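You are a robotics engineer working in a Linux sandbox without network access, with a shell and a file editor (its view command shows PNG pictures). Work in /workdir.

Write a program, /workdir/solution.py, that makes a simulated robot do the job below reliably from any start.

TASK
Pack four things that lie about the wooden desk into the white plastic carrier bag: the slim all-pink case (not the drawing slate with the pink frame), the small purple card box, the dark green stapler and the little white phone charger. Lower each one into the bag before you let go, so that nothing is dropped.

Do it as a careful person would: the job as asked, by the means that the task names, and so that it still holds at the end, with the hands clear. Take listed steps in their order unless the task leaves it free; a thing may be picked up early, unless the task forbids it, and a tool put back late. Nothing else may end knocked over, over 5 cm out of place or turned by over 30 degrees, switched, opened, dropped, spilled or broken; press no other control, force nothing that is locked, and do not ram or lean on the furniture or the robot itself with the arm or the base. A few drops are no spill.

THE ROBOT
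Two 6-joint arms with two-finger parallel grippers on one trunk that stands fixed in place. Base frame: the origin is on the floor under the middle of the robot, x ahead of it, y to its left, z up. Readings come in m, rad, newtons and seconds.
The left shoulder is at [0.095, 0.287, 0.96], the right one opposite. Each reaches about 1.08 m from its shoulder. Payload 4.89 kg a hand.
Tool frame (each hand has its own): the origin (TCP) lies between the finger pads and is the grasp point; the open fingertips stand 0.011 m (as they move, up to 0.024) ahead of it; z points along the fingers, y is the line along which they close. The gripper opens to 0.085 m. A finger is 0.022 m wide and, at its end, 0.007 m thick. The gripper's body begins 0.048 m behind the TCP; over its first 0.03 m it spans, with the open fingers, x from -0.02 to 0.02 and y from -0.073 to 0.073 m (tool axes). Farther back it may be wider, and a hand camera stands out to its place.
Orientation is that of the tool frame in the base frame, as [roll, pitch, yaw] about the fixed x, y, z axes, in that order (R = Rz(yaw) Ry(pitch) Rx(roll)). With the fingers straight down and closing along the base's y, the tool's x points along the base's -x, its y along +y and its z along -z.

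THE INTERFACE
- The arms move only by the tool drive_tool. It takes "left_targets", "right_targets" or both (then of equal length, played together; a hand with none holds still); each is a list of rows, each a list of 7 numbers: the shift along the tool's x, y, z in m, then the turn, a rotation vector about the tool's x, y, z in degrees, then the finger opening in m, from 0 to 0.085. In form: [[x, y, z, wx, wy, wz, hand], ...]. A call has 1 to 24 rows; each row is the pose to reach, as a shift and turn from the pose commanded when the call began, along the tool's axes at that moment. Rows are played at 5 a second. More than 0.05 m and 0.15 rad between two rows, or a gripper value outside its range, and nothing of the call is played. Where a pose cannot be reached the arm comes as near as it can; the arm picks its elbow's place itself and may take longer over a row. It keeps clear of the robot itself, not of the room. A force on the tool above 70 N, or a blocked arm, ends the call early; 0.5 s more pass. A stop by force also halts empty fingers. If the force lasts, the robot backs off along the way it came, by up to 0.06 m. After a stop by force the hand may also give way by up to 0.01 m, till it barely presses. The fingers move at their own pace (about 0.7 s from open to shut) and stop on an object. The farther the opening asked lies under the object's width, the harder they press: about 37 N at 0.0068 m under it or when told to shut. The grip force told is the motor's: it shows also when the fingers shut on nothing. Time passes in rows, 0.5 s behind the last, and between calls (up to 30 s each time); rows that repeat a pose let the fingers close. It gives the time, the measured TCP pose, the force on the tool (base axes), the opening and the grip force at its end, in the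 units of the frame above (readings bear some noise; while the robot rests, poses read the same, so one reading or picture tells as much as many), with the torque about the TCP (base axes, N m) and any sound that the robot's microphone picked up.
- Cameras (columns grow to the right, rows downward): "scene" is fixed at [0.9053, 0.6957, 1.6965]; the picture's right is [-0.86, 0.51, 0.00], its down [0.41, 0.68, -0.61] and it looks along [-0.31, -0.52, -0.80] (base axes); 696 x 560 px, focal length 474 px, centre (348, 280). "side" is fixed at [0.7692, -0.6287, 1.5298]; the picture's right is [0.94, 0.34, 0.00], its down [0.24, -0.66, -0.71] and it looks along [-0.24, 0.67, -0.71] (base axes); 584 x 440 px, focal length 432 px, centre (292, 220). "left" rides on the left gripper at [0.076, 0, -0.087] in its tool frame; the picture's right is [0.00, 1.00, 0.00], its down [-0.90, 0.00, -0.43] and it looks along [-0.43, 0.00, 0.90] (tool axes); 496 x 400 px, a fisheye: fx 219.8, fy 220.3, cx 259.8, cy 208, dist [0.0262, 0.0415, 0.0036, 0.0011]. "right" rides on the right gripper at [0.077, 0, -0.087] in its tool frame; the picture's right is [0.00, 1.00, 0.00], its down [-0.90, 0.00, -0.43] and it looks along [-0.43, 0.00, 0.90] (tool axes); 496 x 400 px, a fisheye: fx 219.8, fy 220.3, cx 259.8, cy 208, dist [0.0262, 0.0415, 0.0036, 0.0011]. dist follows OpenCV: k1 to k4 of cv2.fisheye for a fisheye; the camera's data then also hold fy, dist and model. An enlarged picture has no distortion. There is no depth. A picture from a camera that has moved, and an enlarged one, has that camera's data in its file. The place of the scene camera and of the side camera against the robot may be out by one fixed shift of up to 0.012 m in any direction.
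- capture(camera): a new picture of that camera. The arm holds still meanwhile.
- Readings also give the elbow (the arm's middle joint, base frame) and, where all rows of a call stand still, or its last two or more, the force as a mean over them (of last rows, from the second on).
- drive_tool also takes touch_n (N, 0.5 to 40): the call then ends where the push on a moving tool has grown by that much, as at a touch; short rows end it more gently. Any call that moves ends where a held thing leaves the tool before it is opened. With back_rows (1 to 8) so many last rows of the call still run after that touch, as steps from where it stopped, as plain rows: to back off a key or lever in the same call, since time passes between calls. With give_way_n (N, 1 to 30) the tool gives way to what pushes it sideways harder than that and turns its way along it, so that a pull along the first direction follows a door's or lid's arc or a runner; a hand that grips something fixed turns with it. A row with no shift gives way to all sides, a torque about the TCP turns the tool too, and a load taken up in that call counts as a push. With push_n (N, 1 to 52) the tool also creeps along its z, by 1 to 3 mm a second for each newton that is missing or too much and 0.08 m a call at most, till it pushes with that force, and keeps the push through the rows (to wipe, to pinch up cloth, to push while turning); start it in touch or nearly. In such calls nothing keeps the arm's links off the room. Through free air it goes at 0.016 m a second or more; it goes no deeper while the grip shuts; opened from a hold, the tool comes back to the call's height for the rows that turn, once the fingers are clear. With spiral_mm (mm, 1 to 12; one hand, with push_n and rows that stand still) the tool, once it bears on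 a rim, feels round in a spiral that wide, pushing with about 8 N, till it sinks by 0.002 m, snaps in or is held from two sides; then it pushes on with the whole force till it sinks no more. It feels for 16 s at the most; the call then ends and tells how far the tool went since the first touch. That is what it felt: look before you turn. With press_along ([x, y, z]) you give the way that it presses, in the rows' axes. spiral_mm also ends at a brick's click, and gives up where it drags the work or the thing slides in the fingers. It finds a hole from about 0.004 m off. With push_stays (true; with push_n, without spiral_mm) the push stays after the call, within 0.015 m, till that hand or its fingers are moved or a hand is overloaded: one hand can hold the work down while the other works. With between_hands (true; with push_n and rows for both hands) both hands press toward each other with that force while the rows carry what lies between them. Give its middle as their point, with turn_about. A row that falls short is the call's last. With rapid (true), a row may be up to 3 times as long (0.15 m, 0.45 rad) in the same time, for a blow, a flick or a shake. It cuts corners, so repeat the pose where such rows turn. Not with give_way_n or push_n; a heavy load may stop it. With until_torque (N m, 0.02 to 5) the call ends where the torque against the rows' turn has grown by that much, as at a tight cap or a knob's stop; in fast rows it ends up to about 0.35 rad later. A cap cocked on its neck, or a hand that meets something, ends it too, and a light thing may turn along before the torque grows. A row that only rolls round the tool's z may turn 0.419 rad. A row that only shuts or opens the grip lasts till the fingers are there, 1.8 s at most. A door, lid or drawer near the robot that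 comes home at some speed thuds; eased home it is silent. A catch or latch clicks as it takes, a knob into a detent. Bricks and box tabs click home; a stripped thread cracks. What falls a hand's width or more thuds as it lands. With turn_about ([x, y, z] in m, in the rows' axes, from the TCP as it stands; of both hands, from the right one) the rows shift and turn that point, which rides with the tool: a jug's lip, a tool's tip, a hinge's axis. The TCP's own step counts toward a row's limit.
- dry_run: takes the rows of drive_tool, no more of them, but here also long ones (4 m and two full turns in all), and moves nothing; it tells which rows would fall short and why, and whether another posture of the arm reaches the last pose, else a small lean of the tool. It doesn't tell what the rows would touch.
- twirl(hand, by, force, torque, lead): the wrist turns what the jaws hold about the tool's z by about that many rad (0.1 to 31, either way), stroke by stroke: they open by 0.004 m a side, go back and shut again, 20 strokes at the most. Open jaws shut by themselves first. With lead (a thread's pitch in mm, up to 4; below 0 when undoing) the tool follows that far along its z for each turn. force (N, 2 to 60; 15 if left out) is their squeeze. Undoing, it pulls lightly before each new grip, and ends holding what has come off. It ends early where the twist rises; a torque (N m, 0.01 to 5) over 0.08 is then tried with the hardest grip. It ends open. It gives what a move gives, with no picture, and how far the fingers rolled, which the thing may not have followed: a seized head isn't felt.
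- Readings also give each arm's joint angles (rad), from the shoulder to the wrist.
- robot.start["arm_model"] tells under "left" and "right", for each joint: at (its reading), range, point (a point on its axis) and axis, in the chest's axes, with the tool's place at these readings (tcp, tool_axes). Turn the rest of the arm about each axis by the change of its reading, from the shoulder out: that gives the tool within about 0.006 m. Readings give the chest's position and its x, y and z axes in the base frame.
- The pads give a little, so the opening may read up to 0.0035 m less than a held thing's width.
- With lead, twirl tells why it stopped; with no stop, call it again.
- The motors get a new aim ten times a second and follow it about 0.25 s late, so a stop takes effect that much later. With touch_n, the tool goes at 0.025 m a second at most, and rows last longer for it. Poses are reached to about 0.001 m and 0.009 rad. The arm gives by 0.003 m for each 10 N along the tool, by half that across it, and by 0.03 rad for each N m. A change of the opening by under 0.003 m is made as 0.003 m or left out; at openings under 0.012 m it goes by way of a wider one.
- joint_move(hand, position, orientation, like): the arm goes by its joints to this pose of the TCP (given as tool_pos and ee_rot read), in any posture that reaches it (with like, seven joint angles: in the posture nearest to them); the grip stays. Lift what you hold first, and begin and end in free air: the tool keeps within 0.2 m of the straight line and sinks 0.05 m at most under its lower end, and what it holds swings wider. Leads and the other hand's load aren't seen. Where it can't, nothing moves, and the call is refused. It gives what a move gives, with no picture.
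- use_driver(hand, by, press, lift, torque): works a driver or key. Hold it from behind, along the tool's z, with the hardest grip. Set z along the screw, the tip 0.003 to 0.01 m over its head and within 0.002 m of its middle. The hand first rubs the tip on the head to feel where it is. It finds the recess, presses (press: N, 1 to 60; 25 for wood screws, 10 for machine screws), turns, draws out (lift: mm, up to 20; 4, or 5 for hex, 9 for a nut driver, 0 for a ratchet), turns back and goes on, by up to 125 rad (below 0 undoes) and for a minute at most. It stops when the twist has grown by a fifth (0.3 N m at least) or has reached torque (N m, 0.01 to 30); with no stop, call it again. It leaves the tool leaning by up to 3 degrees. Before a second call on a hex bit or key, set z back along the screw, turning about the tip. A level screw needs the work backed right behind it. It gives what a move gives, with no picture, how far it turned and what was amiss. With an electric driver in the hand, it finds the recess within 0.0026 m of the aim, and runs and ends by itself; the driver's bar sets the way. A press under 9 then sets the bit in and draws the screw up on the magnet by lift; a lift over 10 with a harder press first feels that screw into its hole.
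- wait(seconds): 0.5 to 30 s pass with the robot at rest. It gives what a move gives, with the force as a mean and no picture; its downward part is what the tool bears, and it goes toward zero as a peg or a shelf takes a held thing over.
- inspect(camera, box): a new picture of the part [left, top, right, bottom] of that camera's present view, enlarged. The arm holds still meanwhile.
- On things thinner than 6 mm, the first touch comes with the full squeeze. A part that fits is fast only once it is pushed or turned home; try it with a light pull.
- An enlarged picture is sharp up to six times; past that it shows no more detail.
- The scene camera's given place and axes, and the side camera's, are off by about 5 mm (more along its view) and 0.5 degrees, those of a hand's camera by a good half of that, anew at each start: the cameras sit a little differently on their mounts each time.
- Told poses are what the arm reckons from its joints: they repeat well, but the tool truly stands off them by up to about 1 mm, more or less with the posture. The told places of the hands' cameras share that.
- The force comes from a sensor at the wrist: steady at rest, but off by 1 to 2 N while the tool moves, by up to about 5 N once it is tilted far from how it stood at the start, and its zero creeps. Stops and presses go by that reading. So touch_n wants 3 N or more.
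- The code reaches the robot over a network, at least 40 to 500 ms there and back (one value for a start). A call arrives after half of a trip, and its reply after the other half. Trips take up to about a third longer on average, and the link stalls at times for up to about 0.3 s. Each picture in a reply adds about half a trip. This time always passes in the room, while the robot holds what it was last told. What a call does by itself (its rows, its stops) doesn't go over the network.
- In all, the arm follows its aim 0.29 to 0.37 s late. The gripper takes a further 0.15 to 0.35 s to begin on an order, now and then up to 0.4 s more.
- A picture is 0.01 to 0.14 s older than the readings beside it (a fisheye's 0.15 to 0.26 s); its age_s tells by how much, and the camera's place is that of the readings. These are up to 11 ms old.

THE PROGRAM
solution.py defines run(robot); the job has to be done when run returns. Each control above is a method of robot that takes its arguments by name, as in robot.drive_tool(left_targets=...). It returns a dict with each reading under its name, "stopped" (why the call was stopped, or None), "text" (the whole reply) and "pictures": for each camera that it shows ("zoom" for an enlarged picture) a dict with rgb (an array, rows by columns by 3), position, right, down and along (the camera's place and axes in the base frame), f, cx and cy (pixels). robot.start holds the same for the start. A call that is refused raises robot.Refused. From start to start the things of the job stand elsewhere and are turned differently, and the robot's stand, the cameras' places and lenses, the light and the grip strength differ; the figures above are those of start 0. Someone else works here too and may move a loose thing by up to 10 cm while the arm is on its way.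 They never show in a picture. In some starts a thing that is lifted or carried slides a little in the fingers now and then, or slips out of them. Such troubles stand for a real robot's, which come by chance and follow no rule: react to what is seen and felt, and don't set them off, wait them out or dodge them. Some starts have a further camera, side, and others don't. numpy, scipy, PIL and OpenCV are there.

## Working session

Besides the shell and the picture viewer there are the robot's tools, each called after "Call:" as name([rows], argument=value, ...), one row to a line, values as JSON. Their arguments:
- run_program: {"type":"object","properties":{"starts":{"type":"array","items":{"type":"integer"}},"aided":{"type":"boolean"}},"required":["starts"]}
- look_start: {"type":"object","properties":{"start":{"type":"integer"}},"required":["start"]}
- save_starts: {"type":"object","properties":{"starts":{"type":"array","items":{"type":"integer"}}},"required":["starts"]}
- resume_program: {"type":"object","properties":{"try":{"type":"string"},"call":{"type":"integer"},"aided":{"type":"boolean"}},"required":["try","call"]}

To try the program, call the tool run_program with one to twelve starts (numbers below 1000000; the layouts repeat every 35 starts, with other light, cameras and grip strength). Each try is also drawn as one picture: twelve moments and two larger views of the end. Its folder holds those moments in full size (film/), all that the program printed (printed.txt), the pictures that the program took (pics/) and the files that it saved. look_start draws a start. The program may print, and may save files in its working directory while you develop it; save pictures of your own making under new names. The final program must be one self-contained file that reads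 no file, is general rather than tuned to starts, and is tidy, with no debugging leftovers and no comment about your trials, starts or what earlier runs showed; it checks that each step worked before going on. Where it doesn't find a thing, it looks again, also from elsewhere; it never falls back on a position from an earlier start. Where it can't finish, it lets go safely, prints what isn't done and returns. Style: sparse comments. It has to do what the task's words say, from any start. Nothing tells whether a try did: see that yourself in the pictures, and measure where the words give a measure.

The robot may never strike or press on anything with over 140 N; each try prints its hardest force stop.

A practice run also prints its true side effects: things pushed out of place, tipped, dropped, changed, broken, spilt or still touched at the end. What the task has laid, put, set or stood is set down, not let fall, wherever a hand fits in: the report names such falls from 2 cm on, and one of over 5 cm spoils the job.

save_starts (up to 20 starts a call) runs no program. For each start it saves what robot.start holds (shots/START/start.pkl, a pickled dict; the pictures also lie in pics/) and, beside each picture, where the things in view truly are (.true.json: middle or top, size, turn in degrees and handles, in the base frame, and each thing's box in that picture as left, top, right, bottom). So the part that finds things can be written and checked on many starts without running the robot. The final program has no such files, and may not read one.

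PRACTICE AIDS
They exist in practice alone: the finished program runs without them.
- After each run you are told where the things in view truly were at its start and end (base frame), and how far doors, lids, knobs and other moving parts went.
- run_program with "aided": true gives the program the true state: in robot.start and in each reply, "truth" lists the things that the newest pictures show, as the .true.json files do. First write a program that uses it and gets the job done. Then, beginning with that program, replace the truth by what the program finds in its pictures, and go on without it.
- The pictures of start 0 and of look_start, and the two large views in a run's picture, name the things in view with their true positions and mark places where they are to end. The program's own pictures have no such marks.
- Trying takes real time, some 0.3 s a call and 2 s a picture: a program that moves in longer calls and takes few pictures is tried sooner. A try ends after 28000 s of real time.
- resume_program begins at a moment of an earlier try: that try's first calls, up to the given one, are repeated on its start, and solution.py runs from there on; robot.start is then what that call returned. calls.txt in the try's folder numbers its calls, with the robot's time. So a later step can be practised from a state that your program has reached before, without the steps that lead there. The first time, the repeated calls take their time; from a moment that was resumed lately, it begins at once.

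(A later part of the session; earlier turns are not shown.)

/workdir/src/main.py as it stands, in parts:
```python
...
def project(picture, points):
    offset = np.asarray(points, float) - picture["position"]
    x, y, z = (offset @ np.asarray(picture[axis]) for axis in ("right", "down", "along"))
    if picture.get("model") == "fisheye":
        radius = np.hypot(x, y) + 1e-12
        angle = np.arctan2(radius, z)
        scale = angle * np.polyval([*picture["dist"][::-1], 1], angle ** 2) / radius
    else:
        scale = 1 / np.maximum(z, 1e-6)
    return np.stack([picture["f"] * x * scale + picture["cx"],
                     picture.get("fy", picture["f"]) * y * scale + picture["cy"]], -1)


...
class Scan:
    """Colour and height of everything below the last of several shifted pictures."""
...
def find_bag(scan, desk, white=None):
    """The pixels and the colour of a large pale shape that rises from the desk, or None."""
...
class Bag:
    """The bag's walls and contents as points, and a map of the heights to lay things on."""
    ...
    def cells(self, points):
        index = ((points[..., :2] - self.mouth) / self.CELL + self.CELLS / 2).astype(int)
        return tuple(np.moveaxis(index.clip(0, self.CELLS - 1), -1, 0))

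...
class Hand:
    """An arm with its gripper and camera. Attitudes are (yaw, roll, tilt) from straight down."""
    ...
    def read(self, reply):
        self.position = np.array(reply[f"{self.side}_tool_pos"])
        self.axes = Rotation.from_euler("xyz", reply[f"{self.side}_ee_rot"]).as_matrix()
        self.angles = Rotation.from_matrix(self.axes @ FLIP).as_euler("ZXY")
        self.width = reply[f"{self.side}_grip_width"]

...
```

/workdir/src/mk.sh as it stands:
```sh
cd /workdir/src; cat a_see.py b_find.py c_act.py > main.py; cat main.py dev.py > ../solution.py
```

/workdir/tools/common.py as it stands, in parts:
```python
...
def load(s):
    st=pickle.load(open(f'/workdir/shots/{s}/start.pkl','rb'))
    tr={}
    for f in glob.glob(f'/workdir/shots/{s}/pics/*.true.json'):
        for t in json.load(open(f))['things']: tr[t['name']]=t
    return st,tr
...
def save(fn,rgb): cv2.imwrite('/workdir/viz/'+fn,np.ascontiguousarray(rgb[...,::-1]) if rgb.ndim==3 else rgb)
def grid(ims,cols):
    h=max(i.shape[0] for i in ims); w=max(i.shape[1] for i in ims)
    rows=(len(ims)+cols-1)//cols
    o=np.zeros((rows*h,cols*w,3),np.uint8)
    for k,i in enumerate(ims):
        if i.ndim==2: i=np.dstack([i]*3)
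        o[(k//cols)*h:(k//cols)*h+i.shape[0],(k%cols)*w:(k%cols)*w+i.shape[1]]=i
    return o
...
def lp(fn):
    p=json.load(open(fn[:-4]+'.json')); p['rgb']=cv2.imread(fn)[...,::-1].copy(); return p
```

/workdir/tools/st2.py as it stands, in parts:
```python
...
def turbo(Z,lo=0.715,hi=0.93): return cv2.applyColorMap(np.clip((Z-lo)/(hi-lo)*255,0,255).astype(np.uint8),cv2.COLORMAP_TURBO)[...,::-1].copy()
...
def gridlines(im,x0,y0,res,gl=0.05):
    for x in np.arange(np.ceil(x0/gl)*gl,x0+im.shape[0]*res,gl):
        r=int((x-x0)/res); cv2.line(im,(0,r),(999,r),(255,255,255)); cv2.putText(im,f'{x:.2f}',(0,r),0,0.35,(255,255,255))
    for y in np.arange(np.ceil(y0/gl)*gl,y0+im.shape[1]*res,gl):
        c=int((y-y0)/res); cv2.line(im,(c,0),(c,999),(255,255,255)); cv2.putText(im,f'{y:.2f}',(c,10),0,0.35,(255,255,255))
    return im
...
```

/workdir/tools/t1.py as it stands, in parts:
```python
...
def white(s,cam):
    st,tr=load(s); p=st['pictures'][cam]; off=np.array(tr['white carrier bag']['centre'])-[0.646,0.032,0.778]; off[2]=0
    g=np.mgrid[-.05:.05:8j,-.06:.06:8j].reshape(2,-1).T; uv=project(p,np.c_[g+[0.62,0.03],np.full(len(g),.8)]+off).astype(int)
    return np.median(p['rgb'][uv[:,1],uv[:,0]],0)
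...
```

```bash
cd /workdir; cut -c1-420 runs/008_start0/printed.txt
```

```text
[1-11 t=14 cpu=0.9] scan right eye [0.68, -0.12, 1.14] yaw -0.00 {'wide': True} desk (np.float64(0.7266323330279841), np.float32(4.068204))
[11-19 t=30 cpu=0.2] calibrate right [4.2, 5.9, 0.6]
[20-30 t=46 cpu=0.8] scan left eye [0.75, 0.421, 1.14] yaw 0.00 {'wide': True} desk (np.float64(0.7348070312201115), np.float32(3.7931182))
[30-38 t=63 cpu=0.2] calibrate left [-0.5, -0.4, 2.2]
[39-49 t=78 cpu=0.9] scan left eye [0.601, 0.019, 1.119] yaw 0.00 {} desk (np.float64(0.7296073378640716), np.float32(3.817873))
[39-49 t=78 cpu=0.9] look_into_bag mouth [0.605, 0.025] top 0.916 walls 1891 contents 0 TRUE [0.646, 0.032, 0.778] yaw None tilt None z 0.915 [[0.788, 0.014, 0.741], [0.687, 0.163, 0.778], [0.487, 0.105, 0.821], [0.576, -0.095, 0.771]]
[0-49 t=78 cpu=3.1] get_bearings desk 0.7307 whites [array([104.     , 113.55029, 132.00989], dtype=float32), array([127.30737, 140.33301, 163.5293 ], dtype=float32)]
[49-49 t=78 cpu=0.0] find card box: ['card box [0.662, -0.1999, 0.7287] yaw 8 size [0.09, 0.06, 0.02] misfit 4.43'] TRUE [0.765, 0.543, 0.76] yaw -18.0 tilt 0 z [0.75, 0.77] 
[49-49 t=78 cpu=0.0] find card box: ['card box [0.7629, 0.544, 0.7513] yaw 162 size [0.09, 0.06, 0.02] misfit 0.80'] TRUE [0.765, 0.543, 0.76] yaw -18.0 tilt 0 z [0.75, 0.77] 
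[49-59 t=93 cpu=0.9] scan left eye [0.764, 0.544, 1.118] yaw 0.00 {} desk (np.float64(0.7390200377892115), np.float32(4.111247))
[59-59 t=93 cpu=0.0] find card box: ['card box [0.7645, 0.544, 0.7525] yaw 163 size [0.09, 0.06, 0.02] misfit 1.09'] TRUE [0.765, 0.543, 0.76] yaw -18.0 tilt 0 z [0.75, 0.77] 
[59-59 t=93 cpu=4.9] choose grasp yaw -0.30 tilt 0.0 open 0.070 tips [0.0, 0.0, 0.003] cost 1.5 | spot [0.615, 0.055, 0.741] yaw 0.00 roll 0.2 cost 0.2 clr {'wall': {'+y': 17, '-y': 16, 'body': 32, 'box': 21, 'cam': 19, 'obj': 12}}
[62-62 t=104 cpu=0.0] shift_seen 0.0000 TRUE [0.765, 0.543, 0.76] yaw -18.0 tilt 0 z [0.75, 0.77] 
[59-67 t=116 cpu=0.0] pick True width 0.0599 at [0.7642, 0.5439, 0.791] TRUE [0.765, 0.543, 0.78] yaw -17.0 tilt 0 z [0.77, 0.79] 
  [74] STOP stopped in row 13 (left hand): the force on the tool changed by as much as was asked; the commanded pose now lies on the row's line, as far along as t {'left_tool_pos': [0.6152, 0.0523, 0.7557], 'left_force': [-0.5, 0.4, 0.5], 'left_grip_width': 0.0599, 'left_gripper_force': 36.1}
[67-78 t=149 cpu=0.1] place True expected touch at [0.6154, 0.0504, 0.762] TRUE [0.616, 0.055, 0.74] yaw 0.0 tilt 0 z [0.73, 0.75] 
[78-88 t=160 cpu=1.0] scan left eye [0.606, 0.024, 1.118] yaw -0.00 {} desk (np.float64(0.7343665380413378), np.float32(3.7557938))
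[78-88 t=160 cpu=1.0] look_into_bag mouth [0.606, 0.028] top 0.917 walls 1809 contents 444 TRUE [0.646, 0.032, 0.777] yaw None tilt None z 0.916 [[0.788, 0.014, 0.741], [0.687, 0.162, 0.779], [0.486, 0.105, 0.82], [0.576, -0.095, 0.77]]
[88-88 t=160 cpu=0.0] find pink case: ['pink case [0.574, -0.186, 0.7287] yaw 90 size [0.105, 0.039, 0.02] misfit 1.89'] TRUE [0.578, -0.18, 0.738] yaw -90.0 tilt 0 z [0.728, 0.748] 
[88-88 t=160 cpu=0.0] find pink case: [] TRUE [0.578, -0.18, 0.738] yaw -90.0 tilt 0 z [0.728, 0.748] 
[89-99 t=177 cpu=0.9] scan right eye [0.579, -0.181, 1.122] yaw -0.00 {} desk (np.float64(0.725047146288788), np.float32(3.9429827))
[99-99 t=177 cpu=0.0] find pink case: ['pink case [0.5792, -0.1803, 0.7287] yaw 90 size [0.105, 0.039, 0.02] misfit 0.55'] TRUE [0.578, -0.18, 0.738] yaw -90.0 tilt 0 z [0.728, 0.748] 
[99-99 t=177 cpu=1.9] choose grasp yaw 1.57 tilt 0.0 open 0.055 tips [0.028, 0.0, 0.003] cost 2.8 | spot [0.611, 0.043, 0.756] yaw -0.34 roll 0.2 cost 5.0 clr {'wall': {'+y': 14, '-y': 13, 'body': 35, 'box': 33, 'cam': 36, 'obj': 17}}
[102-102 t=187 cpu=0.0] shift_seen 0.0000 TRUE [0.578, -0.18, 0.738] yaw -90.0 tilt 0 z [0.728, 0.748] 
[99-107 t=198 cpu=0.0] pick True width 0.0361 at [0.5793, -0.1521, 0.7714] TRUE [0.578, -0.18, 0.758] yaw -90.0 tilt 0 z [0.748, 0.768] 
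  [114] STOP stopped in row 14 (right hand): the force on the tool changed by as much as was asked; the commanded pose now lies on the row's line, as far along as  {'right_tool_pos': [0.6362, 0.0308, 0.7765], 'right_force': [-0.7, -0.6, 2.8], 'right_grip_width': 0.0361, 'right_gripper_force': 37.0}
[107-118 t=230 cpu=0.1] place True expected touch at [0.6355, 0.0284, 0.7812] TRUE [0.611, 0.044, 0.76] yaw 160.0 tilt 0 z [0.75, 0.77] 
[118-128 t=241 cpu=1.0] scan right eye [0.611, 0.032, 1.122] yaw 0.00 {} desk (np.float64(0.7299675634152303), np.float32(3.933541))
[118-128 t=241 cpu=1.0] look_into_bag mouth [0.606, 0.021] top 0.914 walls 1616 contents 802 TRUE [0.646, 0.033, 0.777] yaw None tilt None z 0.916 [[0.788, 0.013, 0.741], [0.688, 0.163, 0.779], [0.486, 0.106, 0.82], [0.633, -0.11, 0.803]]
[128-128 t=241 cpu=0.0] find stapler: [] TRUE [0.626, 0.407, 0.762] yaw 106.0 tilt 0 z [0.75, 0.774] 
[128-128 t=241 cpu=0.0] find stapler: ['stapler [0.6236, 0.4077, 0.7466] yaw 105 size [0.114, 0.03, 0.04] misfit 0.95'] TRUE [0.626, 0.407, 0.762] yaw 106.0 tilt 0 z [0.75, 0.774] 
[129-139 t=258 cpu=1.0] scan left eye [0.624, 0.408, 1.119] yaw -0.00 {} desk (np.float64(0.7296368093262575), np.float32(4.1388955))
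[139-139 t=258 cpu=0.0] find stapler: ['stapler [0.6257, 0.4085, 0.7494] yaw 106 size [0.114, 0.03, 0.04] misfit 0.46'] TRUE [0.626, 0.407, 0.762] yaw 106.0 tilt 0 z [0.75, 0.774] 
[139-139 t=258 cpu=2.6] choose grasp yaw -1.29 tilt -0.1 open 0.046 tips [0.0, 0.0, 0.0171] cost 1.6 | spot [0.611, 0.041, 0.764] yaw 0.17 roll 0.1 cost 7.0 clr {'wall': {'+y': 16, '-y': 31, 'body': 45, 'box': 33, 'cam': 51, 'obj': 15}, 'cont': {'+y': 92, '-y': 92, 'body': 93, 'box': 71, 'cam': 157, 'obj': 50}}
[142-142 t=267 cpu=0.0] shift_seen 0.0000 TRUE [0.626, 0.407, 0.762] yaw 106.0 tilt 0 z [0.75, 0.774] 
[139-147 t=279 cpu=0.0] pick True width 0.0269 at [0.6246, 0.4106, 0.808] TRUE [0.626, 0.407, 0.782] yaw 105.0 tilt 1 z [0.77, 0.794] 
  [154] STOP stopped in row 9 (left hand): the force on the tool changed by as much as was asked; the commanded pose now lies on the row's line, as far along as th {'left_tool_pos': [0.6095, 0.0359, 0.8091], 'left_force': [-0.6, -1.0, 0.9], 'left_grip_width': 0.0269, 'left_gripper_force': 37.2}
[147-158 t=309 cpu=0.1] place True expected touch at [0.6096, 0.0365, 0.8053] TRUE [0.616, 0.054, 0.782] yaw -171.0 tilt 0 z [0.77, 0.794] 
[158-168 t=320 cpu=1.0] scan left eye [0.606, 0.02, 1.118] yaw -0.00 {} desk (np.float64(0.7295675231308937), np.float32(3.747078))
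[158-168 t=320 cpu=1.0] look_into_bag mouth [0.603, 0.039] top 0.901 walls 1719 contents 740 TRUE [0.646, 0.046, 0.776] yaw None tilt None z 0.911 [[0.789, 0.02, 0.741], [0.694, 0.172, 0.783], [0.483, 0.13, 0.809], [0.57, -0.074, 0.77]]
[168-168 t=320 cpu=0.1] find charger: ['charger [0.7103, -0.2769, 0.7287] yaw 180 size [0.04, 0.034, 0.022] misfit 1.93', 'charger [0.7732, -0.1669, 0.7487] yaw 31 size [0.04, 0.022, 0.034] misfit 2.54'] TRUE [0.723, -0.269, 0.736] yaw -85.0 tilt 0 z [0.725, 0.747] 
[168-168 t=320 cpu=0.0] find charger: ['charger [0.7407, 0.5532, 0.7543] yaw 90 size [0.04, 0.034, 0.022] misfit 2.76'] TRUE [0.723, -0.269, 0.736] yaw -85.0 tilt 0 z [0.725, 0.747] 
[169-179 t=337 cpu=1.0] scan right eye [0.715, -0.272, 1.122] yaw 0.00 {} desk (np.float64(0.729937136959279), np.float32(3.9279034))
[179-179 t=337 cpu=0.0] find charger: ['charger [0.7151, -0.27, 0.7287] yaw 6 size [0.04, 0.034, 0.022] misfit 0.92', 'charger [0.7787, -0.1658, 0.7645] yaw 35 size [0.04, 0.022, 0.034] misfit 2.94'] TRUE [0.723, -0.269, 0.736] yaw -85.0 tilt 0 z [0.725, 0.747] 
[179-179 t=337 cpu=2.1] choose grasp yaw 0.10 tilt -0.1 open 0.050 tips [0.0, 0.0, 0.0041] cost 15.8 | spot [0.588, 0.009, 0.74] yaw 0.51 roll -0.3 cost 74.5 clr {'wall': {'+y': 2, '-y': 0, 'body': 18, 'box': 41, 'cam': 8, 'obj': 5}, 'cont': {'+y': 0, '-y': 13, 'body': 35, 'box': 27, 'cam': 62, 'obj': 0}}
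[182-182 t=345 cpu=0.0] shift_seen 0.0000 TRUE [0.723, -0.269, 0.736] yaw -85.0 tilt 0 z [0.725, 0.747] 
[179-187 t=356 cpu=0.0] pick True width 0.0339 at [0.7135, -0.271, 0.7739] TRUE [0.723, -0.27, 0.756] yaw -84.0 tilt 0 z [0.745, 0.767] 
  [193] STOP stopped in row 8 (right hand): the force on the tool changed by as much as was asked; the commanded pose now lies on the row's line, as far along as t {'right_tool_pos': [0.5701, 0.0339, 0.8415], 'right_force': [-0.4, 0.4, 1.9], 'right_grip_width': 0.0339, 'right_gripper_force': 36.8}
[187-197 t=380 cpu=0.1] place True expected touch at [0.5817, 0.0146, 0.7655] TRUE [0.124, 0.382, 0.011] yaw -49.0 tilt 0 z [0.0, 0.022] 
[197-207 t=392 cpu=0.9] scan right eye [0.608, 0.043, 1.123] yaw 0.01 {} desk (np.float64(0.7250924040028568), np.float32(3.9711032))
[197-207 t=392 cpu=1.0] look_into_bag mouth [0.576, 0.039] top 0.873 walls 1201 contents 249 TRUE [0.626, 0.045, 0.759] yaw None tilt None z 0.874 [[0.768, 0.01, 0.733], [0.698, 0.148, 0.757], [0.484, 0.119, 0.768], [0.533, -0.04, 0.72]]
All four things are in the bag.
```

View /workdir/runs/008_start0/film.png

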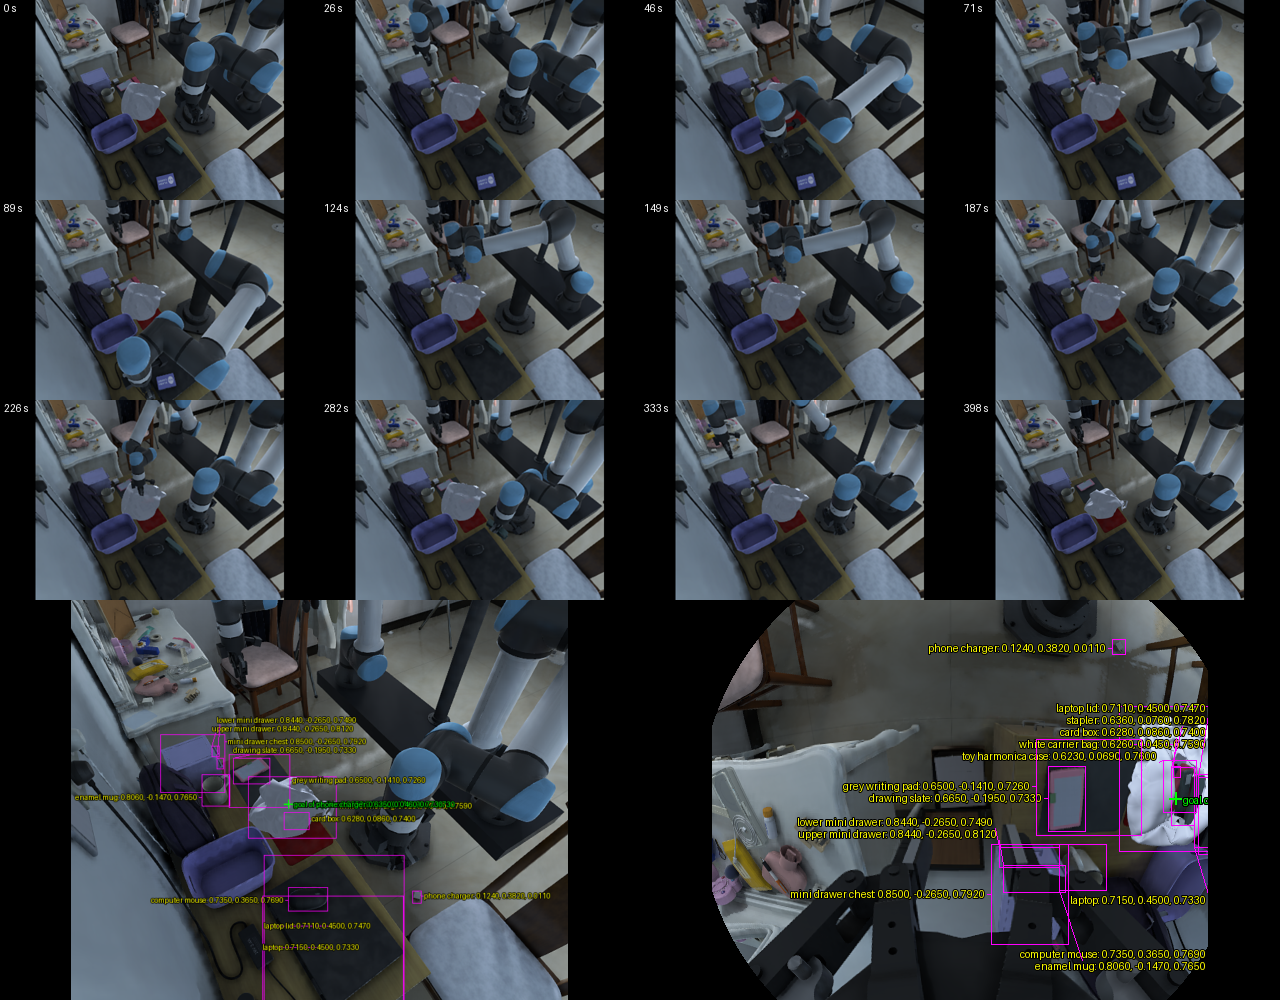

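```bash
cd /workdir/tools; cat > lg.py <<'E'
from common import *
import sys
def loadlog(run):
    st,L=pickle.load(open(f'/workdir/runs/{run}/log.pkl','rb')); return st,L
if __name__=='__main__':
    st,L=loadlog(sys.argv[1]); a,b=int(sys.argv[2]),int(sys.argv[3])
    for i,(n,kw,o) in enumerate(L,1):
        if a<=i<=b:
            if n!='drive_tool': print(i,n); continue
            s='left' if 'left_targets' in kw else 'right'
            T={t['name']:t for t in o.get('truth',[])}
            print(i,s[0],len(kw[s+'_targets']),'t',o['time'],o[s+'_tool_pos'],o[s+'_force'],o[s+'_grip_width'],'STOP' if o['stopped'] else '',*[f"| {k[:4]} {T[k]['centre']}{T[k].get('yaw','')}/{T[k].get('tilt','')}" for k in('white carrier bag','card box','toy harmonica case','stapler','phone charger') if k in T])
E
python3 lg.py 008_start0 147 200; ls ../runs/008_start0/pics | grep png | tr '\n' ' '
```

```text
147 l 4 t 279.2 [0.6246, 0.4106, 0.808] [-0.1, -0.4, -1.2] 0.0269  | whit [0.646, 0.033, 0.777]/ | card [0.618, 0.061, 0.74]-2.0/0 | toy  [0.611, 0.044, 0.76]160.0/0 | stap [0.626, 0.407, 0.782]105.0/1 | phon [0.723, -0.269, 0.736]-85.0/0
148 l 8 t 281.9 [0.625, 0.4102, 0.9896] [0.0, -0.3, -0.8] 0.0269  | whit [0.646, 0.033, 0.777]/ | card [0.618, 0.061, 0.74]-2.0/0 | toy  [0.611, 0.044, 0.76]160.0/0 | stap [0.626, 0.407, 0.963]105.0/1 | phon [0.723, -0.269, 0.736]-85.0/0
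149 l 15 t 286.0 [0.6141, 0.0186, 0.9904] [-0.5, -0.4, -0.8] 0.0269  | whit [0.646, 0.033, 0.777]/ | card [0.618, 0.061, 0.74]-2.0/0 | toy  [0.611, 0.044, 0.76]160.0/0 | stap [0.617, 0.022, 0.964]-170.0/6 | phon [0.723, -0.269, 0.736]-85.0/0
150 l 2 t 287.5 [0.6131, 0.0185, 0.9895] [-0.1, -0.4, -0.9] 0.0269  | whit [0.646, 0.033, 0.777]/ | card [0.618, 0.061, 0.74]-2.0/0 | toy  [0.611, 0.044, 0.76]160.0/0 | stap [0.616, 0.022, 0.963]-170.0/6 | phon [0.723, -0.269, 0.736]-85.0/0
151 capture
152 l 20 t 293.3 [0.6118, 0.0271, 0.8973] [-0.9, -0.9, -0.8] 0.0269  | whit [0.646, 0.033, 0.777]/ | card [0.618, 0.061, 0.74]-2.0/0 | toy  [0.611, 0.044, 0.76]160.0/0 | stap [0.614, 0.03, 0.871]-171.0/6 | phon [0.723, -0.269, 0.736]-85.0/0
153 l 17 t 297.8 [0.6097, 0.0349, 0.8205] [0.0, -1.2, -0.6] 0.0269  | whit [0.646, 0.033, 0.777]/ | card [0.618, 0.061, 0.74]-2.0/0 | toy  [0.611, 0.044, 0.76]160.0/0 | stap [0.612, 0.038, 0.794]-171.0/6 | phon [0.723, -0.269, 0.736]-85.0/0
154 l 24 t 300.5 [0.6095, 0.0359, 0.8091] [-0.6, -1.0, 0.9] 0.0269 STOP | whit [0.646, 0.033, 0.777]/ | card [0.618, 0.061, 0.74]-2.0/0 | toy  [0.611, 0.044, 0.76]160.0/1 | stap [0.612, 0.039, 0.783]-171.0/6 | phon [0.723, -0.269, 0.736]-85.0/0
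155 capture
156 l 1 t 302.9 [0.6096, 0.0359, 0.8093] [-0.4, -1.1, 0.3] 0.0384  | whit [0.646, 0.033, 0.777]/ | card [0.618, 0.063, 0.74]-2.0/0 | toy  [0.611, 0.046, 0.76]160.0/0 | stap [0.613, 0.04, 0.782]-170.0/0 | phon [0.723, -0.269, 0.736]-85.0/0
157 l 7 t 305.4 [0.6101, 0.0321, 0.8488] [0.3, 0.0, -0.8] 0.0384  | whit [0.645, 0.037, 0.777]/ | card [0.619, 0.067, 0.74]-2.0/0 | toy  [0.612, 0.05, 0.76]160.0/0 | stap [0.613, 0.045, 0.782]-171.0/0 | phon [0.723, -0.269, 0.736]-85.0/0
158 l 11 t 308.7 [0.6135, 0.0189, 0.9897] [-0.4, -0.1, 0.3] 0.0384  | whit [0.645, 0.041, 0.777]/ | card [0.621, 0.073, 0.74]-1.0/0 | toy  [0.614, 0.057, 0.76]160.0/0 | stap [0.616, 0.054, 0.782]-171.0/0 | phon [0.723, -0.269, 0.736]-85.0/0
159 l 4 t 310.6 [0.6477, 0.0207, 1.0338] [0.1, 0.0, 0.3] 0.0384  | whit [0.645, 0.043, 0.777]/ | card [0.622, 0.076, 0.74]-1.0/0 | toy  [0.615, 0.06, 0.76]161.0/0 | stap [0.618, 0.058, 0.782]-171.0/0 | phon [0.723, -0.269, 0.736]-85.0/0
160 inspect
161 l 3 t 312.9 [0.6827, 0.056, 1.0333] [-0.1, -0.4, 0.4] 0.0384  | whit [0.645, 0.044, 0.777]/ | card [0.624, 0.08, 0.74]0.0/0 | toy  [0.617, 0.063, 0.76]162.0/0 | stap [0.62, 0.063, 0.782]-171.0/0 | phon [0.723, -0.269, 0.736]-85.0/0
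162 inspect
163 l 3 t 315.3 [0.7177, 0.0211, 1.0338] [-0.1, -0.8, 1.0] 0.0384  | whit [0.645, 0.045, 0.776]/ | card [0.626, 0.082, 0.74]1.0/0 | toy  [0.62, 0.065, 0.76]163.0/0 | stap [0.624, 0.067, 0.782]-170.0/0 | phon [0.723, -0.269, 0.736]-85.0/0
164 inspect
165 l 3 t 317.6 [0.6831, -0.0147, 1.0342] [0.1, 0.2, 1.0] 0.0384  | whit [0.645, 0.046, 0.776]/ | card [0.627, 0.083, 0.74]2.0/0 | toy  [0.621, 0.066, 0.76]164.0/0 | stap [0.626, 0.069, 0.782]-170.0/0 | phon [0.723, -0.269, 0.736]-85.0/0
166 inspect
167 l 2 t 319.9 [0.6817, 0.0208, 1.0333] [0.4, -0.6, 0.1] 0.0384  | whit [0.646, 0.046, 0.776]/ | card [0.627, 0.084, 0.74]2.0/0 | toy  [0.621, 0.067, 0.76]164.0/0 | stap [0.627, 0.07, 0.782]-169.0/0 | phon [0.723, -0.269, 0.736]-85.0/0
168 inspect
169 l 13 t 325.4 [0.578, 0.4582, 1.0205] [-0.1, -0.9, -0.2] 0.0384  | whit [0.646, 0.046, 0.776]/ | card [0.628, 0.085, 0.74]3.0/0 | toy  [0.622, 0.068, 0.76]164.0/0 | stap [0.628, 0.071, 0.782]-169.0/0 | phon [0.723, -0.269, 0.736]-85.0/0
170 r 7 t 327.9 [0.7518, -0.2764, 1.0335] [-0.5, -0.3, -0.1] 0.0468  | whit [0.646, 0.046, 0.776]/ | card [0.628, 0.085, 0.74]3.0/0 | toy  [0.622, 0.068, 0.76]164.0/0 | stap [0.628, 0.071, 0.782]-169.0/0 | phon [0.723, -0.269, 0.736]-85.0/0
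171 inspect
172 r 3 t 330.3 [0.7862, -0.2411, 1.0342] [-0.4, -0.3, -0.3] 0.0468  | whit [0.646, 0.046, 0.776]/ | card [0.628, 0.085, 0.74]3.0/0 | toy  [0.622, 0.068, 0.76]164.0/0 | stap [0.628, 0.071, 0.782]-169.0/0 | phon [0.723, -0.269, 0.736]-85.0/0
173 inspect
174 r 3 t 332.6 [0.8228, -0.2772, 1.0338] [-0.3, -0.4, -0.2] 0.0468  | whit [0.646, 0.046, 0.776]/ | card [0.628, 0.085, 0.74]3.0/0 | toy  [0.622, 0.068, 0.76]164.0/0 | stap [0.628, 0.071, 0.782]-169.0/0 | phon [0.723, -0.269, 0.736]-85.0/0
175 inspect
176 r 3 t 334.9 [0.7867, -0.3113, 1.0347] [-0.1, -0.3, -0.8] 0.0468  | whit [0.646, 0.046, 0.776]/ | card [0.628, 0.085, 0.74]3.0/0 | toy  [0.622, 0.068, 0.76]164.0/0 | stap [0.628, 0.071, 0.782]-169.0/0 | phon [0.723, -0.269, 0.736]-85.0/0
177 inspect
178 r 2 t 337.1 [0.7859, -0.276, 1.0337] [-0.2, -0.6, -0.5] 0.0468  | whit [0.646, 0.046, 0.776]/ | card [0.628, 0.085, 0.74]3.0/0 | toy  [0.622, 0.068, 0.76]164.0/0 | stap [0.628, 0.071, 0.782]-169.0/0 | phon [0.723, -0.269, 0.736]-85.0/0
179 inspect
180 r 4 t 342.9 [0.7131, -0.2706, 0.9611] [-0.3, -0.3, -0.4] 0.0496  | whit [0.646, 0.046, 0.776]/ | card [0.628, 0.085, 0.74]3.0/0 | toy  [0.622, 0.068, 0.76]164.0/0 | stap [0.628, 0.071, 0.782]-169.0/0 | phon [0.723, -0.269, 0.736]-85.0/0
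181 r 5 t 345.0 [0.7138, -0.2705, 0.8333] [-0.2, -0.2, 0.3] 0.0496  | whit [0.646, 0.046, 0.776]/ | card [0.628, 0.085, 0.74]3.0/0 | toy  [0.622, 0.068, 0.76]164.0/0 | stap [0.628, 0.071, 0.782]-169.0/0 | phon [0.723, -0.269, 0.736]-85.0/0
182 capture
183 r 2 t 347.2 [0.7119, -0.2701, 0.8033] [-0.4, -0.3, 0.2] 0.0496  | whit [0.646, 0.046, 0.776]/ | card [0.628, 0.085, 0.74]3.0/0 | toy  [0.622, 0.068, 0.76]164.0/0 | stap [0.628, 0.071, 0.782]-169.0/0 | phon [0.723, -0.269, 0.736]-85.0/0
184 r 9 t 350.1 [0.7133, -0.2697, 0.7656] [-0.2, -0.3, 0.0] 0.0496  | whit [0.646, 0.046, 0.776]/ | card [0.628, 0.085, 0.74]3.0/0 | toy  [0.622, 0.068, 0.76]164.0/0 | stap [0.628, 0.071, 0.782]-169.0/0 | phon [0.723, -0.269, 0.736]-85.0/0
185 r 6 t 352.5 [0.7134, -0.2711, 0.7535] [-0.7, -0.3, 0.1] 0.0496  | whit [0.646, 0.046, 0.776]/ | card [0.628, 0.085, 0.74]3.0/0 | toy  [0.622, 0.068, 0.76]164.0/0 | stap [0.628, 0.071, 0.782]-169.0/0 | phon [0.723, -0.269, 0.736]-85.0/0
186 r 1 t 354.4 [0.7134, -0.2712, 0.7536] [-0.7, -0.5, 0.1] 0.0339  | whit [0.646, 0.046, 0.776]/ | card [0.628, 0.085, 0.74]3.0/0 | toy  [0.622, 0.068, 0.76]164.0/0 | stap [0.628, 0.071, 0.782]-169.0/0 | phon [0.723, -0.27, 0.736]-84.0/0
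187 r 4 t 356.3 [0.7135, -0.271, 0.7739] [-0.6, -0.1, -0.8] 0.0339  | whit [0.646, 0.046, 0.776]/ | card [0.628, 0.085, 0.74]3.0/0 | toy  [0.622, 0.068, 0.76]164.0/0 | stap [0.628, 0.071, 0.782]-169.0/0 | phon [0.723, -0.27, 0.756]-84.0/0
188 r 8 t 359.1 [0.7136, -0.2717, 0.9613] [-0.3, -0.3, -0.9] 0.0339  | whit [0.646, 0.046, 0.776]/ | card [0.628, 0.085, 0.74]3.0/0 | toy  [0.622, 0.068, 0.76]164.0/0 | stap [0.628, 0.071, 0.782]-169.0/0 | phon [0.723, -0.27, 0.944]-84.0/0
189 r 14 t 362.9 [0.5507, 0.0679, 0.9625] [-0.3, 0.2, -0.5] 0.0339  | whit [0.646, 0.046, 0.776]/ | card [0.628, 0.085, 0.74]3.0/0 | toy  [0.622, 0.068, 0.76]164.0/0 | stap [0.628, 0.071, 0.782]-169.0/0 | phon [0.562, 0.069, 0.946]-61.0/17
190 r 2 t 364.5 [0.5524, 0.0677, 0.961] [-0.4, 0.4, -0.5] 0.0339  | whit [0.646, 0.046, 0.776]/ | card [0.628, 0.085, 0.74]3.0/0 | toy  [0.622, 0.068, 0.76]164.0/0 | stap [0.628, 0.071, 0.782]-169.0/0 | phon [0.563, 0.068, 0.944]-61.0/17
191 capture
192 r 22 t 370.6 [0.5672, 0.0406, 0.8641] [-0.3, 0.5, -0.3] 0.0339  | whit [0.646, 0.046, 0.776]/ | card [0.628, 0.085, 0.74]3.0/0 | toy  [0.622, 0.068, 0.76]164.0/0 | stap [0.628, 0.071, 0.782]-169.0/0 | phon [0.578, 0.041, 0.847]-61.0/17
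193 r 19 t 373.1 [0.5701, 0.0339, 0.8415] [-0.4, 0.4, 1.9] 0.0339 STOP | whit [0.647, 0.046, 0.776]/ | card [0.63, 0.085, 0.74]3.0/1 | toy  [0.625, 0.068, 0.76]165.0/1 | stap [0.631, 0.072, 0.782]-169.0/1 | phon [0.581, 0.035, 0.825]-61.0/17
194 capture
195 r 1 t 375.5 [0.5703, 0.0346, 0.841] [-0.2, 0.5, -0.3] 0.0423  | whit [0.625, 0.045, 0.761]/ | card [0.628, 0.085, 0.74]1.0/0 | toy  [0.622, 0.068, 0.76]163.0/0 | stap [0.63, 0.072, 0.782]-170.0/0 | phon [0.531, 0.04, 0.284]102.0/50
196 r 6 t 377.8 [0.5645, 0.0452, 0.8788] [-0.2, 0.3, -0.4] 0.0423  | whit [0.626, 0.045, 0.759]/ | card [0.628, 0.086, 0.74]2.0/0 | toy  [0.623, 0.069, 0.76]163.0/0 | stap [0.631, 0.073, 0.782]-170.0/0 | phon [0.124, 0.382, 0.011]-49.0/0
197 r 7 t 380.3 [0.5522, 0.0677, 0.9615] [-0.2, 0.2, -0.5] 0.0423  | whit [0.625, 0.046, 0.759]/ | card [0.628, 0.086, 0.74]2.0/0 | toy  [0.623, 0.069, 0.76]164.0/0 | stap [0.632, 0.074, 0.782]-170.0/0 | phon [0.124, 0.382, 0.011]-49.0/0
198 r 8 t 383.0 [0.6435, 0.0386, 1.035] [-0.3, -0.4, -0.3] 0.0423  | whit [0.626, 0.046, 0.759]/ | card [0.628, 0.086, 0.74]2.0/0 | toy  [0.623, 0.069, 0.76]164.0/0 | stap [0.633, 0.075, 0.782]-169.0/0 | phon [0.124, 0.382, 0.011]-49.0/0
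199 inspect
200 r 3 t 385.4 [0.6787, 0.075, 1.0335] [-0.2, -0.6, -0.3] 0.0423  | whit [0.626, 0.046, 0.759]/ | card [0.628, 0.086, 0.74]3.0/0 | toy  [0.623, 0.069, 0.76]164.0/0 | stap [0.634, 0.075, 0.782]-168.0/0 | phon [0.124, 0.382, 0.011]-49.0/0
000_left.png 000_right.png 000_scene.png 000_side.png 003_right.png 006_right.png 008_right.png 010_right.png 013_right.png 016_right.png 018_right.png 021_right.png 023_right.png 027_left.png 029_left.png 032_left.png 034_left.png 037_left.png 039_left.png 042_left.png 045_left.png 047_left.png 051_zoom.png 054_zoom.png 056_zoom.png 058_zoom.png 061_zoom.png 064_zoom.png 066_zoom.png 068_zoom.png 071_zoom.png 073_zoom.png 077_left.png 089_left.png 095_left.png 101_zoom.png 103_zoom.png 105_zoom.png 108_zoom.png 110_zoom.png 114_zoom.png 116_zoom.png 118_zoom.png 120_zoom.png 123_zoom.png 126_right.png 137_right.png 142_right.png 148_zoom.png 150_zoom.png 152_zoom.png 155_zoom.png 157_zoom.png 160_zoom.png 162_zoom.png 165_zoom.png 167_zoom.png 169_zoom.png 173_left.png 183_left.png 188_left.png 193_zoom.png 195_zoom.png 198_zoom.png 200_zoom.png 202_zoom.png 205_zoom.png 207_zoom.png 210_zoom.png 212_zoom.png 214_zoom.png 217_right.png 227_right.png 231_right.png 236_zoom.png 238_zoom.png 240_zoom.png 242_zoom.png 244_zoom.png 
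```

```bash
cd /workdir; cut -c1-420 runs/008_start33/printed.txt | grep -v "^\[.*\] find .*: \[\]"
```

```text
[1-11 t=10 cpu=0.9] scan right eye [0.68, -0.12, 1.14] yaw -0.00 {'wide': True} desk (np.float64(0.7348489170612014), np.float32(3.867651))
[11-19 t=24 cpu=0.2] calibrate right [3.6, -2.1, 0.1]
[20-30 t=36 cpu=0.8] scan left eye [0.75, 0.421, 1.14] yaw -0.00 {'wide': True} desk (np.float64(0.7348209929665059), np.float32(3.899873))
[30-38 t=49 cpu=0.2] calibrate left [0.6, 0.2, -0.3]
[39-49 t=60 cpu=0.9] scan left eye [0.708, 0.02, 1.125] yaw 0.80 {} desk (np.float64(0.7237865362631424), np.float32(4.113037))
[39-49 t=60 cpu=1.0] look_into_bag mouth [0.704, 0.023] top 0.913 walls 2074 contents 2 TRUE [0.746, 0.032, 0.778] yaw None tilt None z 0.915 [[0.888, 0.014, 0.741], [0.787, 0.163, 0.778], [0.588, 0.104, 0.821], [0.676, -0.095, 0.771]]
[0-49 t=60 cpu=3.2] get_bearings desk 0.7345 whites [array([121.53516, 129.74878, 141.031  ], dtype=float32), array([111.56177 , 115.3418  , 125.573975], dtype=float32)]
[49-49 t=60 cpu=0.0] find card box: ['card box [0.8934, 0.4627, 0.7486] yaw 176 size [0.09, 0.06, 0.02] misfit 1.25'] TRUE [0.892, 0.464, 0.76] yaw -4.0 tilt 0 z [0.75, 0.77] 
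[49-59 t=71 cpu=0.9] scan left eye [0.893, 0.461, 1.124] yaw 2.20 {} desk (np.float64(0.7336615535732627), np.float32(4.2901244))
[59-59 t=71 cpu=0.0] find card box: ['card box [0.8918, 0.4632, 0.7521] yaw 177 size [0.09, 0.06, 0.02] misfit 0.68'] TRUE [0.892, 0.464, 0.76] yaw -4.0 tilt 0 z [0.75, 0.77] 
[59-59 t=71 cpu=5.2] choose grasp yaw -0.06 tilt 0.0 open 0.076 tips [0.0, 0.0, 0.003] cost 0.0 | spot [0.709, 0.018, 0.739] yaw 0.00 roll 0.0 cost 1.3 clr {'wall': {'+y': 17, '-y': 11, 'body': 38, 'box': 25, 'cam': 17, 'obj': 18}}
[62-62 t=83 cpu=0.0] shift_seen 0.0000 TRUE [0.892, 0.464, 0.76] yaw -4.0 tilt 0 z [0.75, 0.77] 
[59-67 t=93 cpu=0.0] pick True width 0.0601 at [0.8917, 0.4627, 0.7889] TRUE [0.892, 0.463, 0.78] yaw -3.0 tilt 0 z [0.77, 0.79] 
  [74] STOP stopped in row 17 (left hand): the force on the tool changed by as much as was asked; the commanded pose now lies on the row's line, as far along as t {'left_tool_pos': [0.7091, 0.0177, 0.7488], 'left_force': [-1.5, -1.0, 1.9], 'left_grip_width': 0.0601, 'left_gripper_force': 24.5}
[67-78 t=122 cpu=0.1] place True expected touch at [0.7089, 0.0178, 0.7604] TRUE [0.709, 0.018, 0.74] yaw 0.0 tilt 0 z [0.729, 0.75] 
[78-88 t=131 cpu=0.9] scan left eye [0.704, 0.023, 1.125] yaw 0.80 {} desk (np.float64(0.7287867414399), np.float32(4.144538))
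[78-88 t=131 cpu=1.0] look_into_bag mouth [0.704, 0.022] top 0.915 walls 1934 contents 488 TRUE [0.745, 0.032, 0.776] yaw None tilt None z 0.918 [[0.887, 0.014, 0.742], [0.788, 0.163, 0.778], [0.594, 0.1, 0.82], [0.673, -0.096, 0.765]]
[88-88 t=131 cpu=0.0] find pink case: ['pink case [0.6812, -0.1841, 0.7325] yaw 90 size [0.105, 0.039, 0.02] misfit 0.98'] TRUE [0.678, -0.18, 0.738] yaw -90.0 tilt 0 z [0.728, 0.748] 
[89-99 t=143 cpu=0.9] scan right eye [0.679, -0.181, 1.125] yaw 0.00 {} desk (np.float64(0.7287648503657427), np.float32(3.9841785))
[99-99 t=143 cpu=0.0] find pink case: ['pink case [0.6791, -0.1801, 0.7325] yaw 90 size [0.105, 0.039, 0.02] misfit 0.82'] TRUE [0.678, -0.18, 0.738] yaw -90.0 tilt 0 z [0.728, 0.748] 
[99-99 t=143 cpu=3.1] choose grasp yaw -1.57 tilt 0.0 open 0.055 tips [-0.014, 0.0, 0.003] cost 2.4 | spot [0.709, 0.027, 0.752] yaw 0.00 roll 0.0 cost 3.2 clr {'wall': {'+y': 13, '-y': 16, 'body': 47, 'box': 42, 'cam': 34, 'obj': 15}}
[102-102 t=153 cpu=0.0] shift_seen 0.0010 TRUE [0.678, -0.18, 0.738] yaw -90.0 tilt 0 z [0.728, 0.748] 
  [105] STOP stopped in row 6 (right hand): the force on the tool changed by as much as was asked; the commanded pose now lies on the row's line, as far along as t {'right_tool_pos': [0.6787, -0.166, 0.7588], 'right_force': [-0.6, -1.1, 1.3], 'right_grip_width': 0.0552, 'right_gripper_force': 0.0}
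[99-108 t=163 cpu=0.0] pick True width 0.0387 at [0.6787, -0.166, 0.7815] TRUE [0.679, -0.18, 0.758] yaw -90.0 tilt 0 z [0.747, 0.768] 
  [115] STOP stopped in row 9 (right hand): the force on the tool changed by as much as was asked; the commanded pose now lies on the row's line, as far along as t {'right_tool_pos': [0.6949, 0.0263, 0.7841], 'right_force': [0.4, -0.3, -0.1], 'right_grip_width': 0.0387, 'right_gripper_force': 24.7}
[108-119 t=188 cpu=0.1] place True expected touch at [0.6948, 0.0267, 0.7809] TRUE [0.709, 0.027, 0.76] yaw 0.0 tilt 0 z [0.749, 0.77] 
[119-129 t=196 cpu=1.0] scan right eye [0.704, 0.026, 1.124] yaw -0.80 {} desk (np.float64(0.743118188674691), np.float32(3.998413))
[119-129 t=196 cpu=1.0] look_into_bag mouth [0.705, 0.026] top 0.915 walls 1823 contents 731 TRUE [0.745, 0.032, 0.776] yaw None tilt None z 0.918 [[0.887, 0.014, 0.742], [0.787, 0.163, 0.778], [0.594, 0.1, 0.82], [0.673, -0.096, 0.764]]
[129-129 t=196 cpu=0.0] find stapler: ['stapler [0.7925, 0.5183, 0.7466] yaw 97 size [0.114, 0.03, 0.04] misfit 0.97'] TRUE [0.794, 0.52, 0.762] yaw 98.0 tilt 0 z [0.75, 0.774] 
[130-140 t=209 cpu=0.9] scan left eye [0.792, 0.519, 1.125] yaw 0.80 {} desk (np.float64(0.73375027020781), np.float32(3.8634124))
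[140-140 t=209 cpu=0.0] find stapler: ['stapler [0.7943, 0.5197, 0.7531] yaw 98 size [0.114, 0.03, 0.04] misfit 0.56'] TRUE [0.794, 0.52, 0.762] yaw 98.0 tilt 0 z [0.75, 0.774] 
[140-140 t=209 cpu=2.8] choose grasp yaw 1.71 tilt 0.0 open 0.046 tips [-0.007, 0.0, 0.016] cost 1.0 | spot [0.71, 0.031, 0.766] yaw -0.17 roll 0.1 cost 9.9 clr {'wall': {'+y': 28, '-y': 21, 'body': 48, 'box': 45, 'cam': 61, 'obj': 11}}
[143-143 t=217 cpu=0.0] shift_seen 0.0000 TRUE [0.794, 0.52, 0.762] yaw 98.0 tilt 0 z [0.75, 0.774] 
[140-148 t=226 cpu=0.0] pick True width 0.0267 at [0.7958, 0.5123, 0.8099] TRUE [0.794, 0.52, 0.782] yaw 97.0 tilt 0 z [0.769, 0.794] 
  [155] STOP stopped in row 7 (left hand): the force on the tool changed by as much as was asked; the commanded pose now lies on the row's line, as far along as th {'left_tool_pos': [0.7021, 0.0269, 0.8106], 'left_force': [-0.9, 0.6, 0.4], 'left_grip_width': 0.0267, 'left_gripper_force': 24.7}
[148-159 t=252 cpu=0.1] place True expected touch at [0.7028, 0.0279, 0.8056] TRUE [0.71, 0.027, 0.782] yaw -10.0 tilt 0 z [0.769, 0.794] 
[159-169 t=261 cpu=0.9] scan left eye [0.704, 0.026, 1.124] yaw 0.80 {} desk (np.float64(0.7237156297909734), np.float32(4.035267))
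[159-169 t=261 cpu=1.0] look_into_bag mouth [0.711, 0.021] top 0.915 walls 1978 contents 667 TRUE [0.745, 0.032, 0.776] yaw None tilt None z 0.918 [[0.887, 0.014, 0.742], [0.787, 0.163, 0.777], [0.593, 0.1, 0.82], [0.673, -0.096, 0.765]]
[169-169 t=261 cpu=0.1] find charger: ['charger [0.8167, -0.2768, 0.7325] yaw 180 size [0.04, 0.034, 0.022] misfit 1.54'] TRUE [0.823, -0.269, 0.736] yaw -85.0 tilt 0 z [0.725, 0.747] 
[169-169 t=261 cpu=0.0] find charger: ['charger [0.8681, 0.465, 0.7543] yaw 90 size [0.04, 0.034, 0.022] misfit 3.12'] TRUE [0.823, -0.269, 0.736] yaw -85.0 tilt 0 z [0.725, 0.747] 
[170-180 t=274 cpu=0.9] scan right eye [0.818, -0.273, 1.124] yaw -0.80 {} desk (np.float64(0.7286988137562641), np.float32(3.9986188))
[180-180 t=274 cpu=0.1] find charger: ['charger [0.8149, -0.2709, 0.7325] yaw 0 size [0.04, 0.034, 0.022] misfit 1.76', 'charger [0.883, -0.1734, 0.7792] yaw 41 size [0.04, 0.034, 0.022] misfit 3.16'] TRUE [0.823, -0.269, 0.736] yaw -85.0 tilt 0 z [0.725, 0.747] 
[180-180 t=274 cpu=2.1] choose grasp yaw 0.00 tilt -0.1 open 0.050 tips [0.0, 0.0, 0.0041] cost 0.7 | spot [0.706, 0.026, 0.811] yaw 0.00 roll 0.0 cost 6.3 clr {'wall': {'+y': 15, '-y': 34, 'body': 54, 'box': 47, 'cam': 79, 'obj': 41}, 'cont': {'+y': 124, '-y': 74, 'body': 140, 'box': 148, 'cam': 146, 'obj': 103}}
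[183-183 t=281 cpu=0.0] shift_seen 0.0010 TRUE [0.823, -0.269, 0.736] yaw -85.0 tilt 0 z [0.725, 0.747] 
[180-188 t=290 cpu=0.0] pick True width 0.0341 at [0.813, -0.2714, 0.7769] TRUE [0.823, -0.271, 0.755] yaw -89.0 tilt 1 z [0.744, 0.767] 
  [195] STOP stopped in row 8 (right hand): the force on the tool changed by as much as was asked; the commanded pose now lies on the row's line, as far along as t {'right_tool_pos': [0.704, 0.0256, 0.8433], 'right_force': [0.3, -0.4, 1.0], 'right_grip_width': 0.0341, 'right_gripper_force': 24.5}
[188-199 t=313 cpu=0.1] place True expected touch at [0.7034, 0.0259, 0.8384] TRUE [0.708, 0.025, 0.82] yaw -89.0 tilt 4 z [0.807, 0.833] 
[199-209 t=321 cpu=1.0] scan right eye [0.711, 0.026, 1.124] yaw -0.80 {} desk (np.float64(0.7383691175954732), np.float32(3.9987566))
[199-209 t=321 cpu=1.1] look_into_bag mouth [0.683, -0.01] top 0.916 walls 1921 contents 603 TRUE [0.744, 0.032, 0.776] yaw None tilt None z 0.918 [[0.887, 0.016, 0.742], [0.784, 0.164, 0.778], [0.591, 0.097, 0.82], [0.675, -0.097, 0.765]]
All four things are in the bag.
```

```bash
cd /workdir/tools; cat > rp.py <<'E'
import sys,time,types,re; sys.path.insert(0,'/workdir/src')
from common import *
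from st2 import turbo, gridlines
import main as M
class Run:
    def __init__(s,name):
        s.name=name; s.start,s.L=pickle.load(open(f'/workdir/runs/{name}/log.pkl','rb'))
        fs=[f for f in sorted(glob.glob(f'/workdir/runs/{name}/pics/*.png')) if not os.path.basename(f).startswith('000')]
        s.idx=[i for i,(n,kw,o) in enumerate(s.L,1) if n in('capture','inspect')]
        s.file=dict(zip(s.idx,fs[-len(s.idx):])); s.txt=open(f'/workdir/runs/{name}/printed.txt').read()
        s.err={m[0]:np.array(eval(m[1]))/1000 for m in re.findall(r'calibrate (\w+) (\[.*?\])',s.txt)}
        s.start['pictures']={c:{k:(np.array(v) if isinstance(v,list) else v) for k,v in lp(f'/workdir/runs/{name}/pics/000_{c}.png').items()} for c in('left','right')}
        s.hands={c:M.Hand(types.SimpleNamespace(start=s.start),c) for c in('left','right')}
        m=re.search(r'whites \[array\((\[.*?\]).*?array\((\[.*?\])',s.txt)
        if m: s.white={'left':np.array(eval(m[1])),'right':np.array(eval(m[2]))}
        s.scans=[(int(m[0]),m[1],'wide' in m[2]) for m in re.findall(r'\[\d+-(\d+) .*?\] scan (\w+) (.*)',s.txt)]
        s.bags=[int(m) for m in re.findall(r'\[\d+-(\d+) .*?\] look_into_bag',s.txt)]
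    def side(s,i): return s.L[i-1][1]['camera']
    def pic(s,i,cal=True):
        p=dict(next(iter(s.L[i-1][2]['pictures'].values()))); p['rgb']=cv2.imread(s.file[i])[...,::-1].copy()
        p['axes']=np.array([p[k] for k in('right','down','along')]).T
        if cal: p['position']=p['position']+p['axes']@s.err.get(s.side(i),np.zeros(3))
        return p
    def scan(s,last,level=0.725,cal=True):
        k=s.idx.index(last); P=[s.pic(i,cal) for i in s.idx[k-4:k+1]]
        return M.Scan(P,level,(0.25,0.42),0.002) if s.L[last-1][0]=='capture' else M.Scan(P,level,(.2,.2),.0013)
    def truth(s,i):
        T={t['name']:t for t in s.start.get('truth',[])}
        for n,kw,o in s.L[:i]:
            for t in o.get('truth',[]): T[t['name']]=t
        return T
    def bag(s,last,desk=0.725):
        sc=s.scan(last); return sc,M.Bag(sc,M.find_bag(sc,desk,s.white[s.side(last)])[0],desk)
def show(sc,w,hi=.93):
    col=turbo(sc.z,hi=hi); col[~sc.solid]//=3
    return [np.clip(sc.rgb/w*170,0,255).astype(np.uint8),col]
def showbag(bag,n=308):
    fl=turbo(np.where(np.isinf(bag.floor),0,bag.floor)); fl[np.isinf(bag.floor)]=0
    wl=np.zeros(bag.floor.shape); np.maximum.at(wl,bag.cells(bag.walls),bag.walls[:,2]); fl[wl>0]=turbo(wl)[wl>0]
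    return gridlines(cv2.resize(fl[15:85,15:85],(n,n),interpolation=0),bag.mouth[0]-.14,bag.mouth[1]-.14,.28/n)
E
cat > t3.py <<'E'
from rp import *
ims=[]
for name in sys.argv[1:]:
    r=Run(name)
    for i in r.bags[:4]:
        sc,bag=r.bag(i); ims+=show(sc,r.white[r.side(i)])+[showbag(bag)]
save('a.png',grid(ims,6))
E
python3 t3.py 008_start0 008_start33
```

```text
(no output)
```

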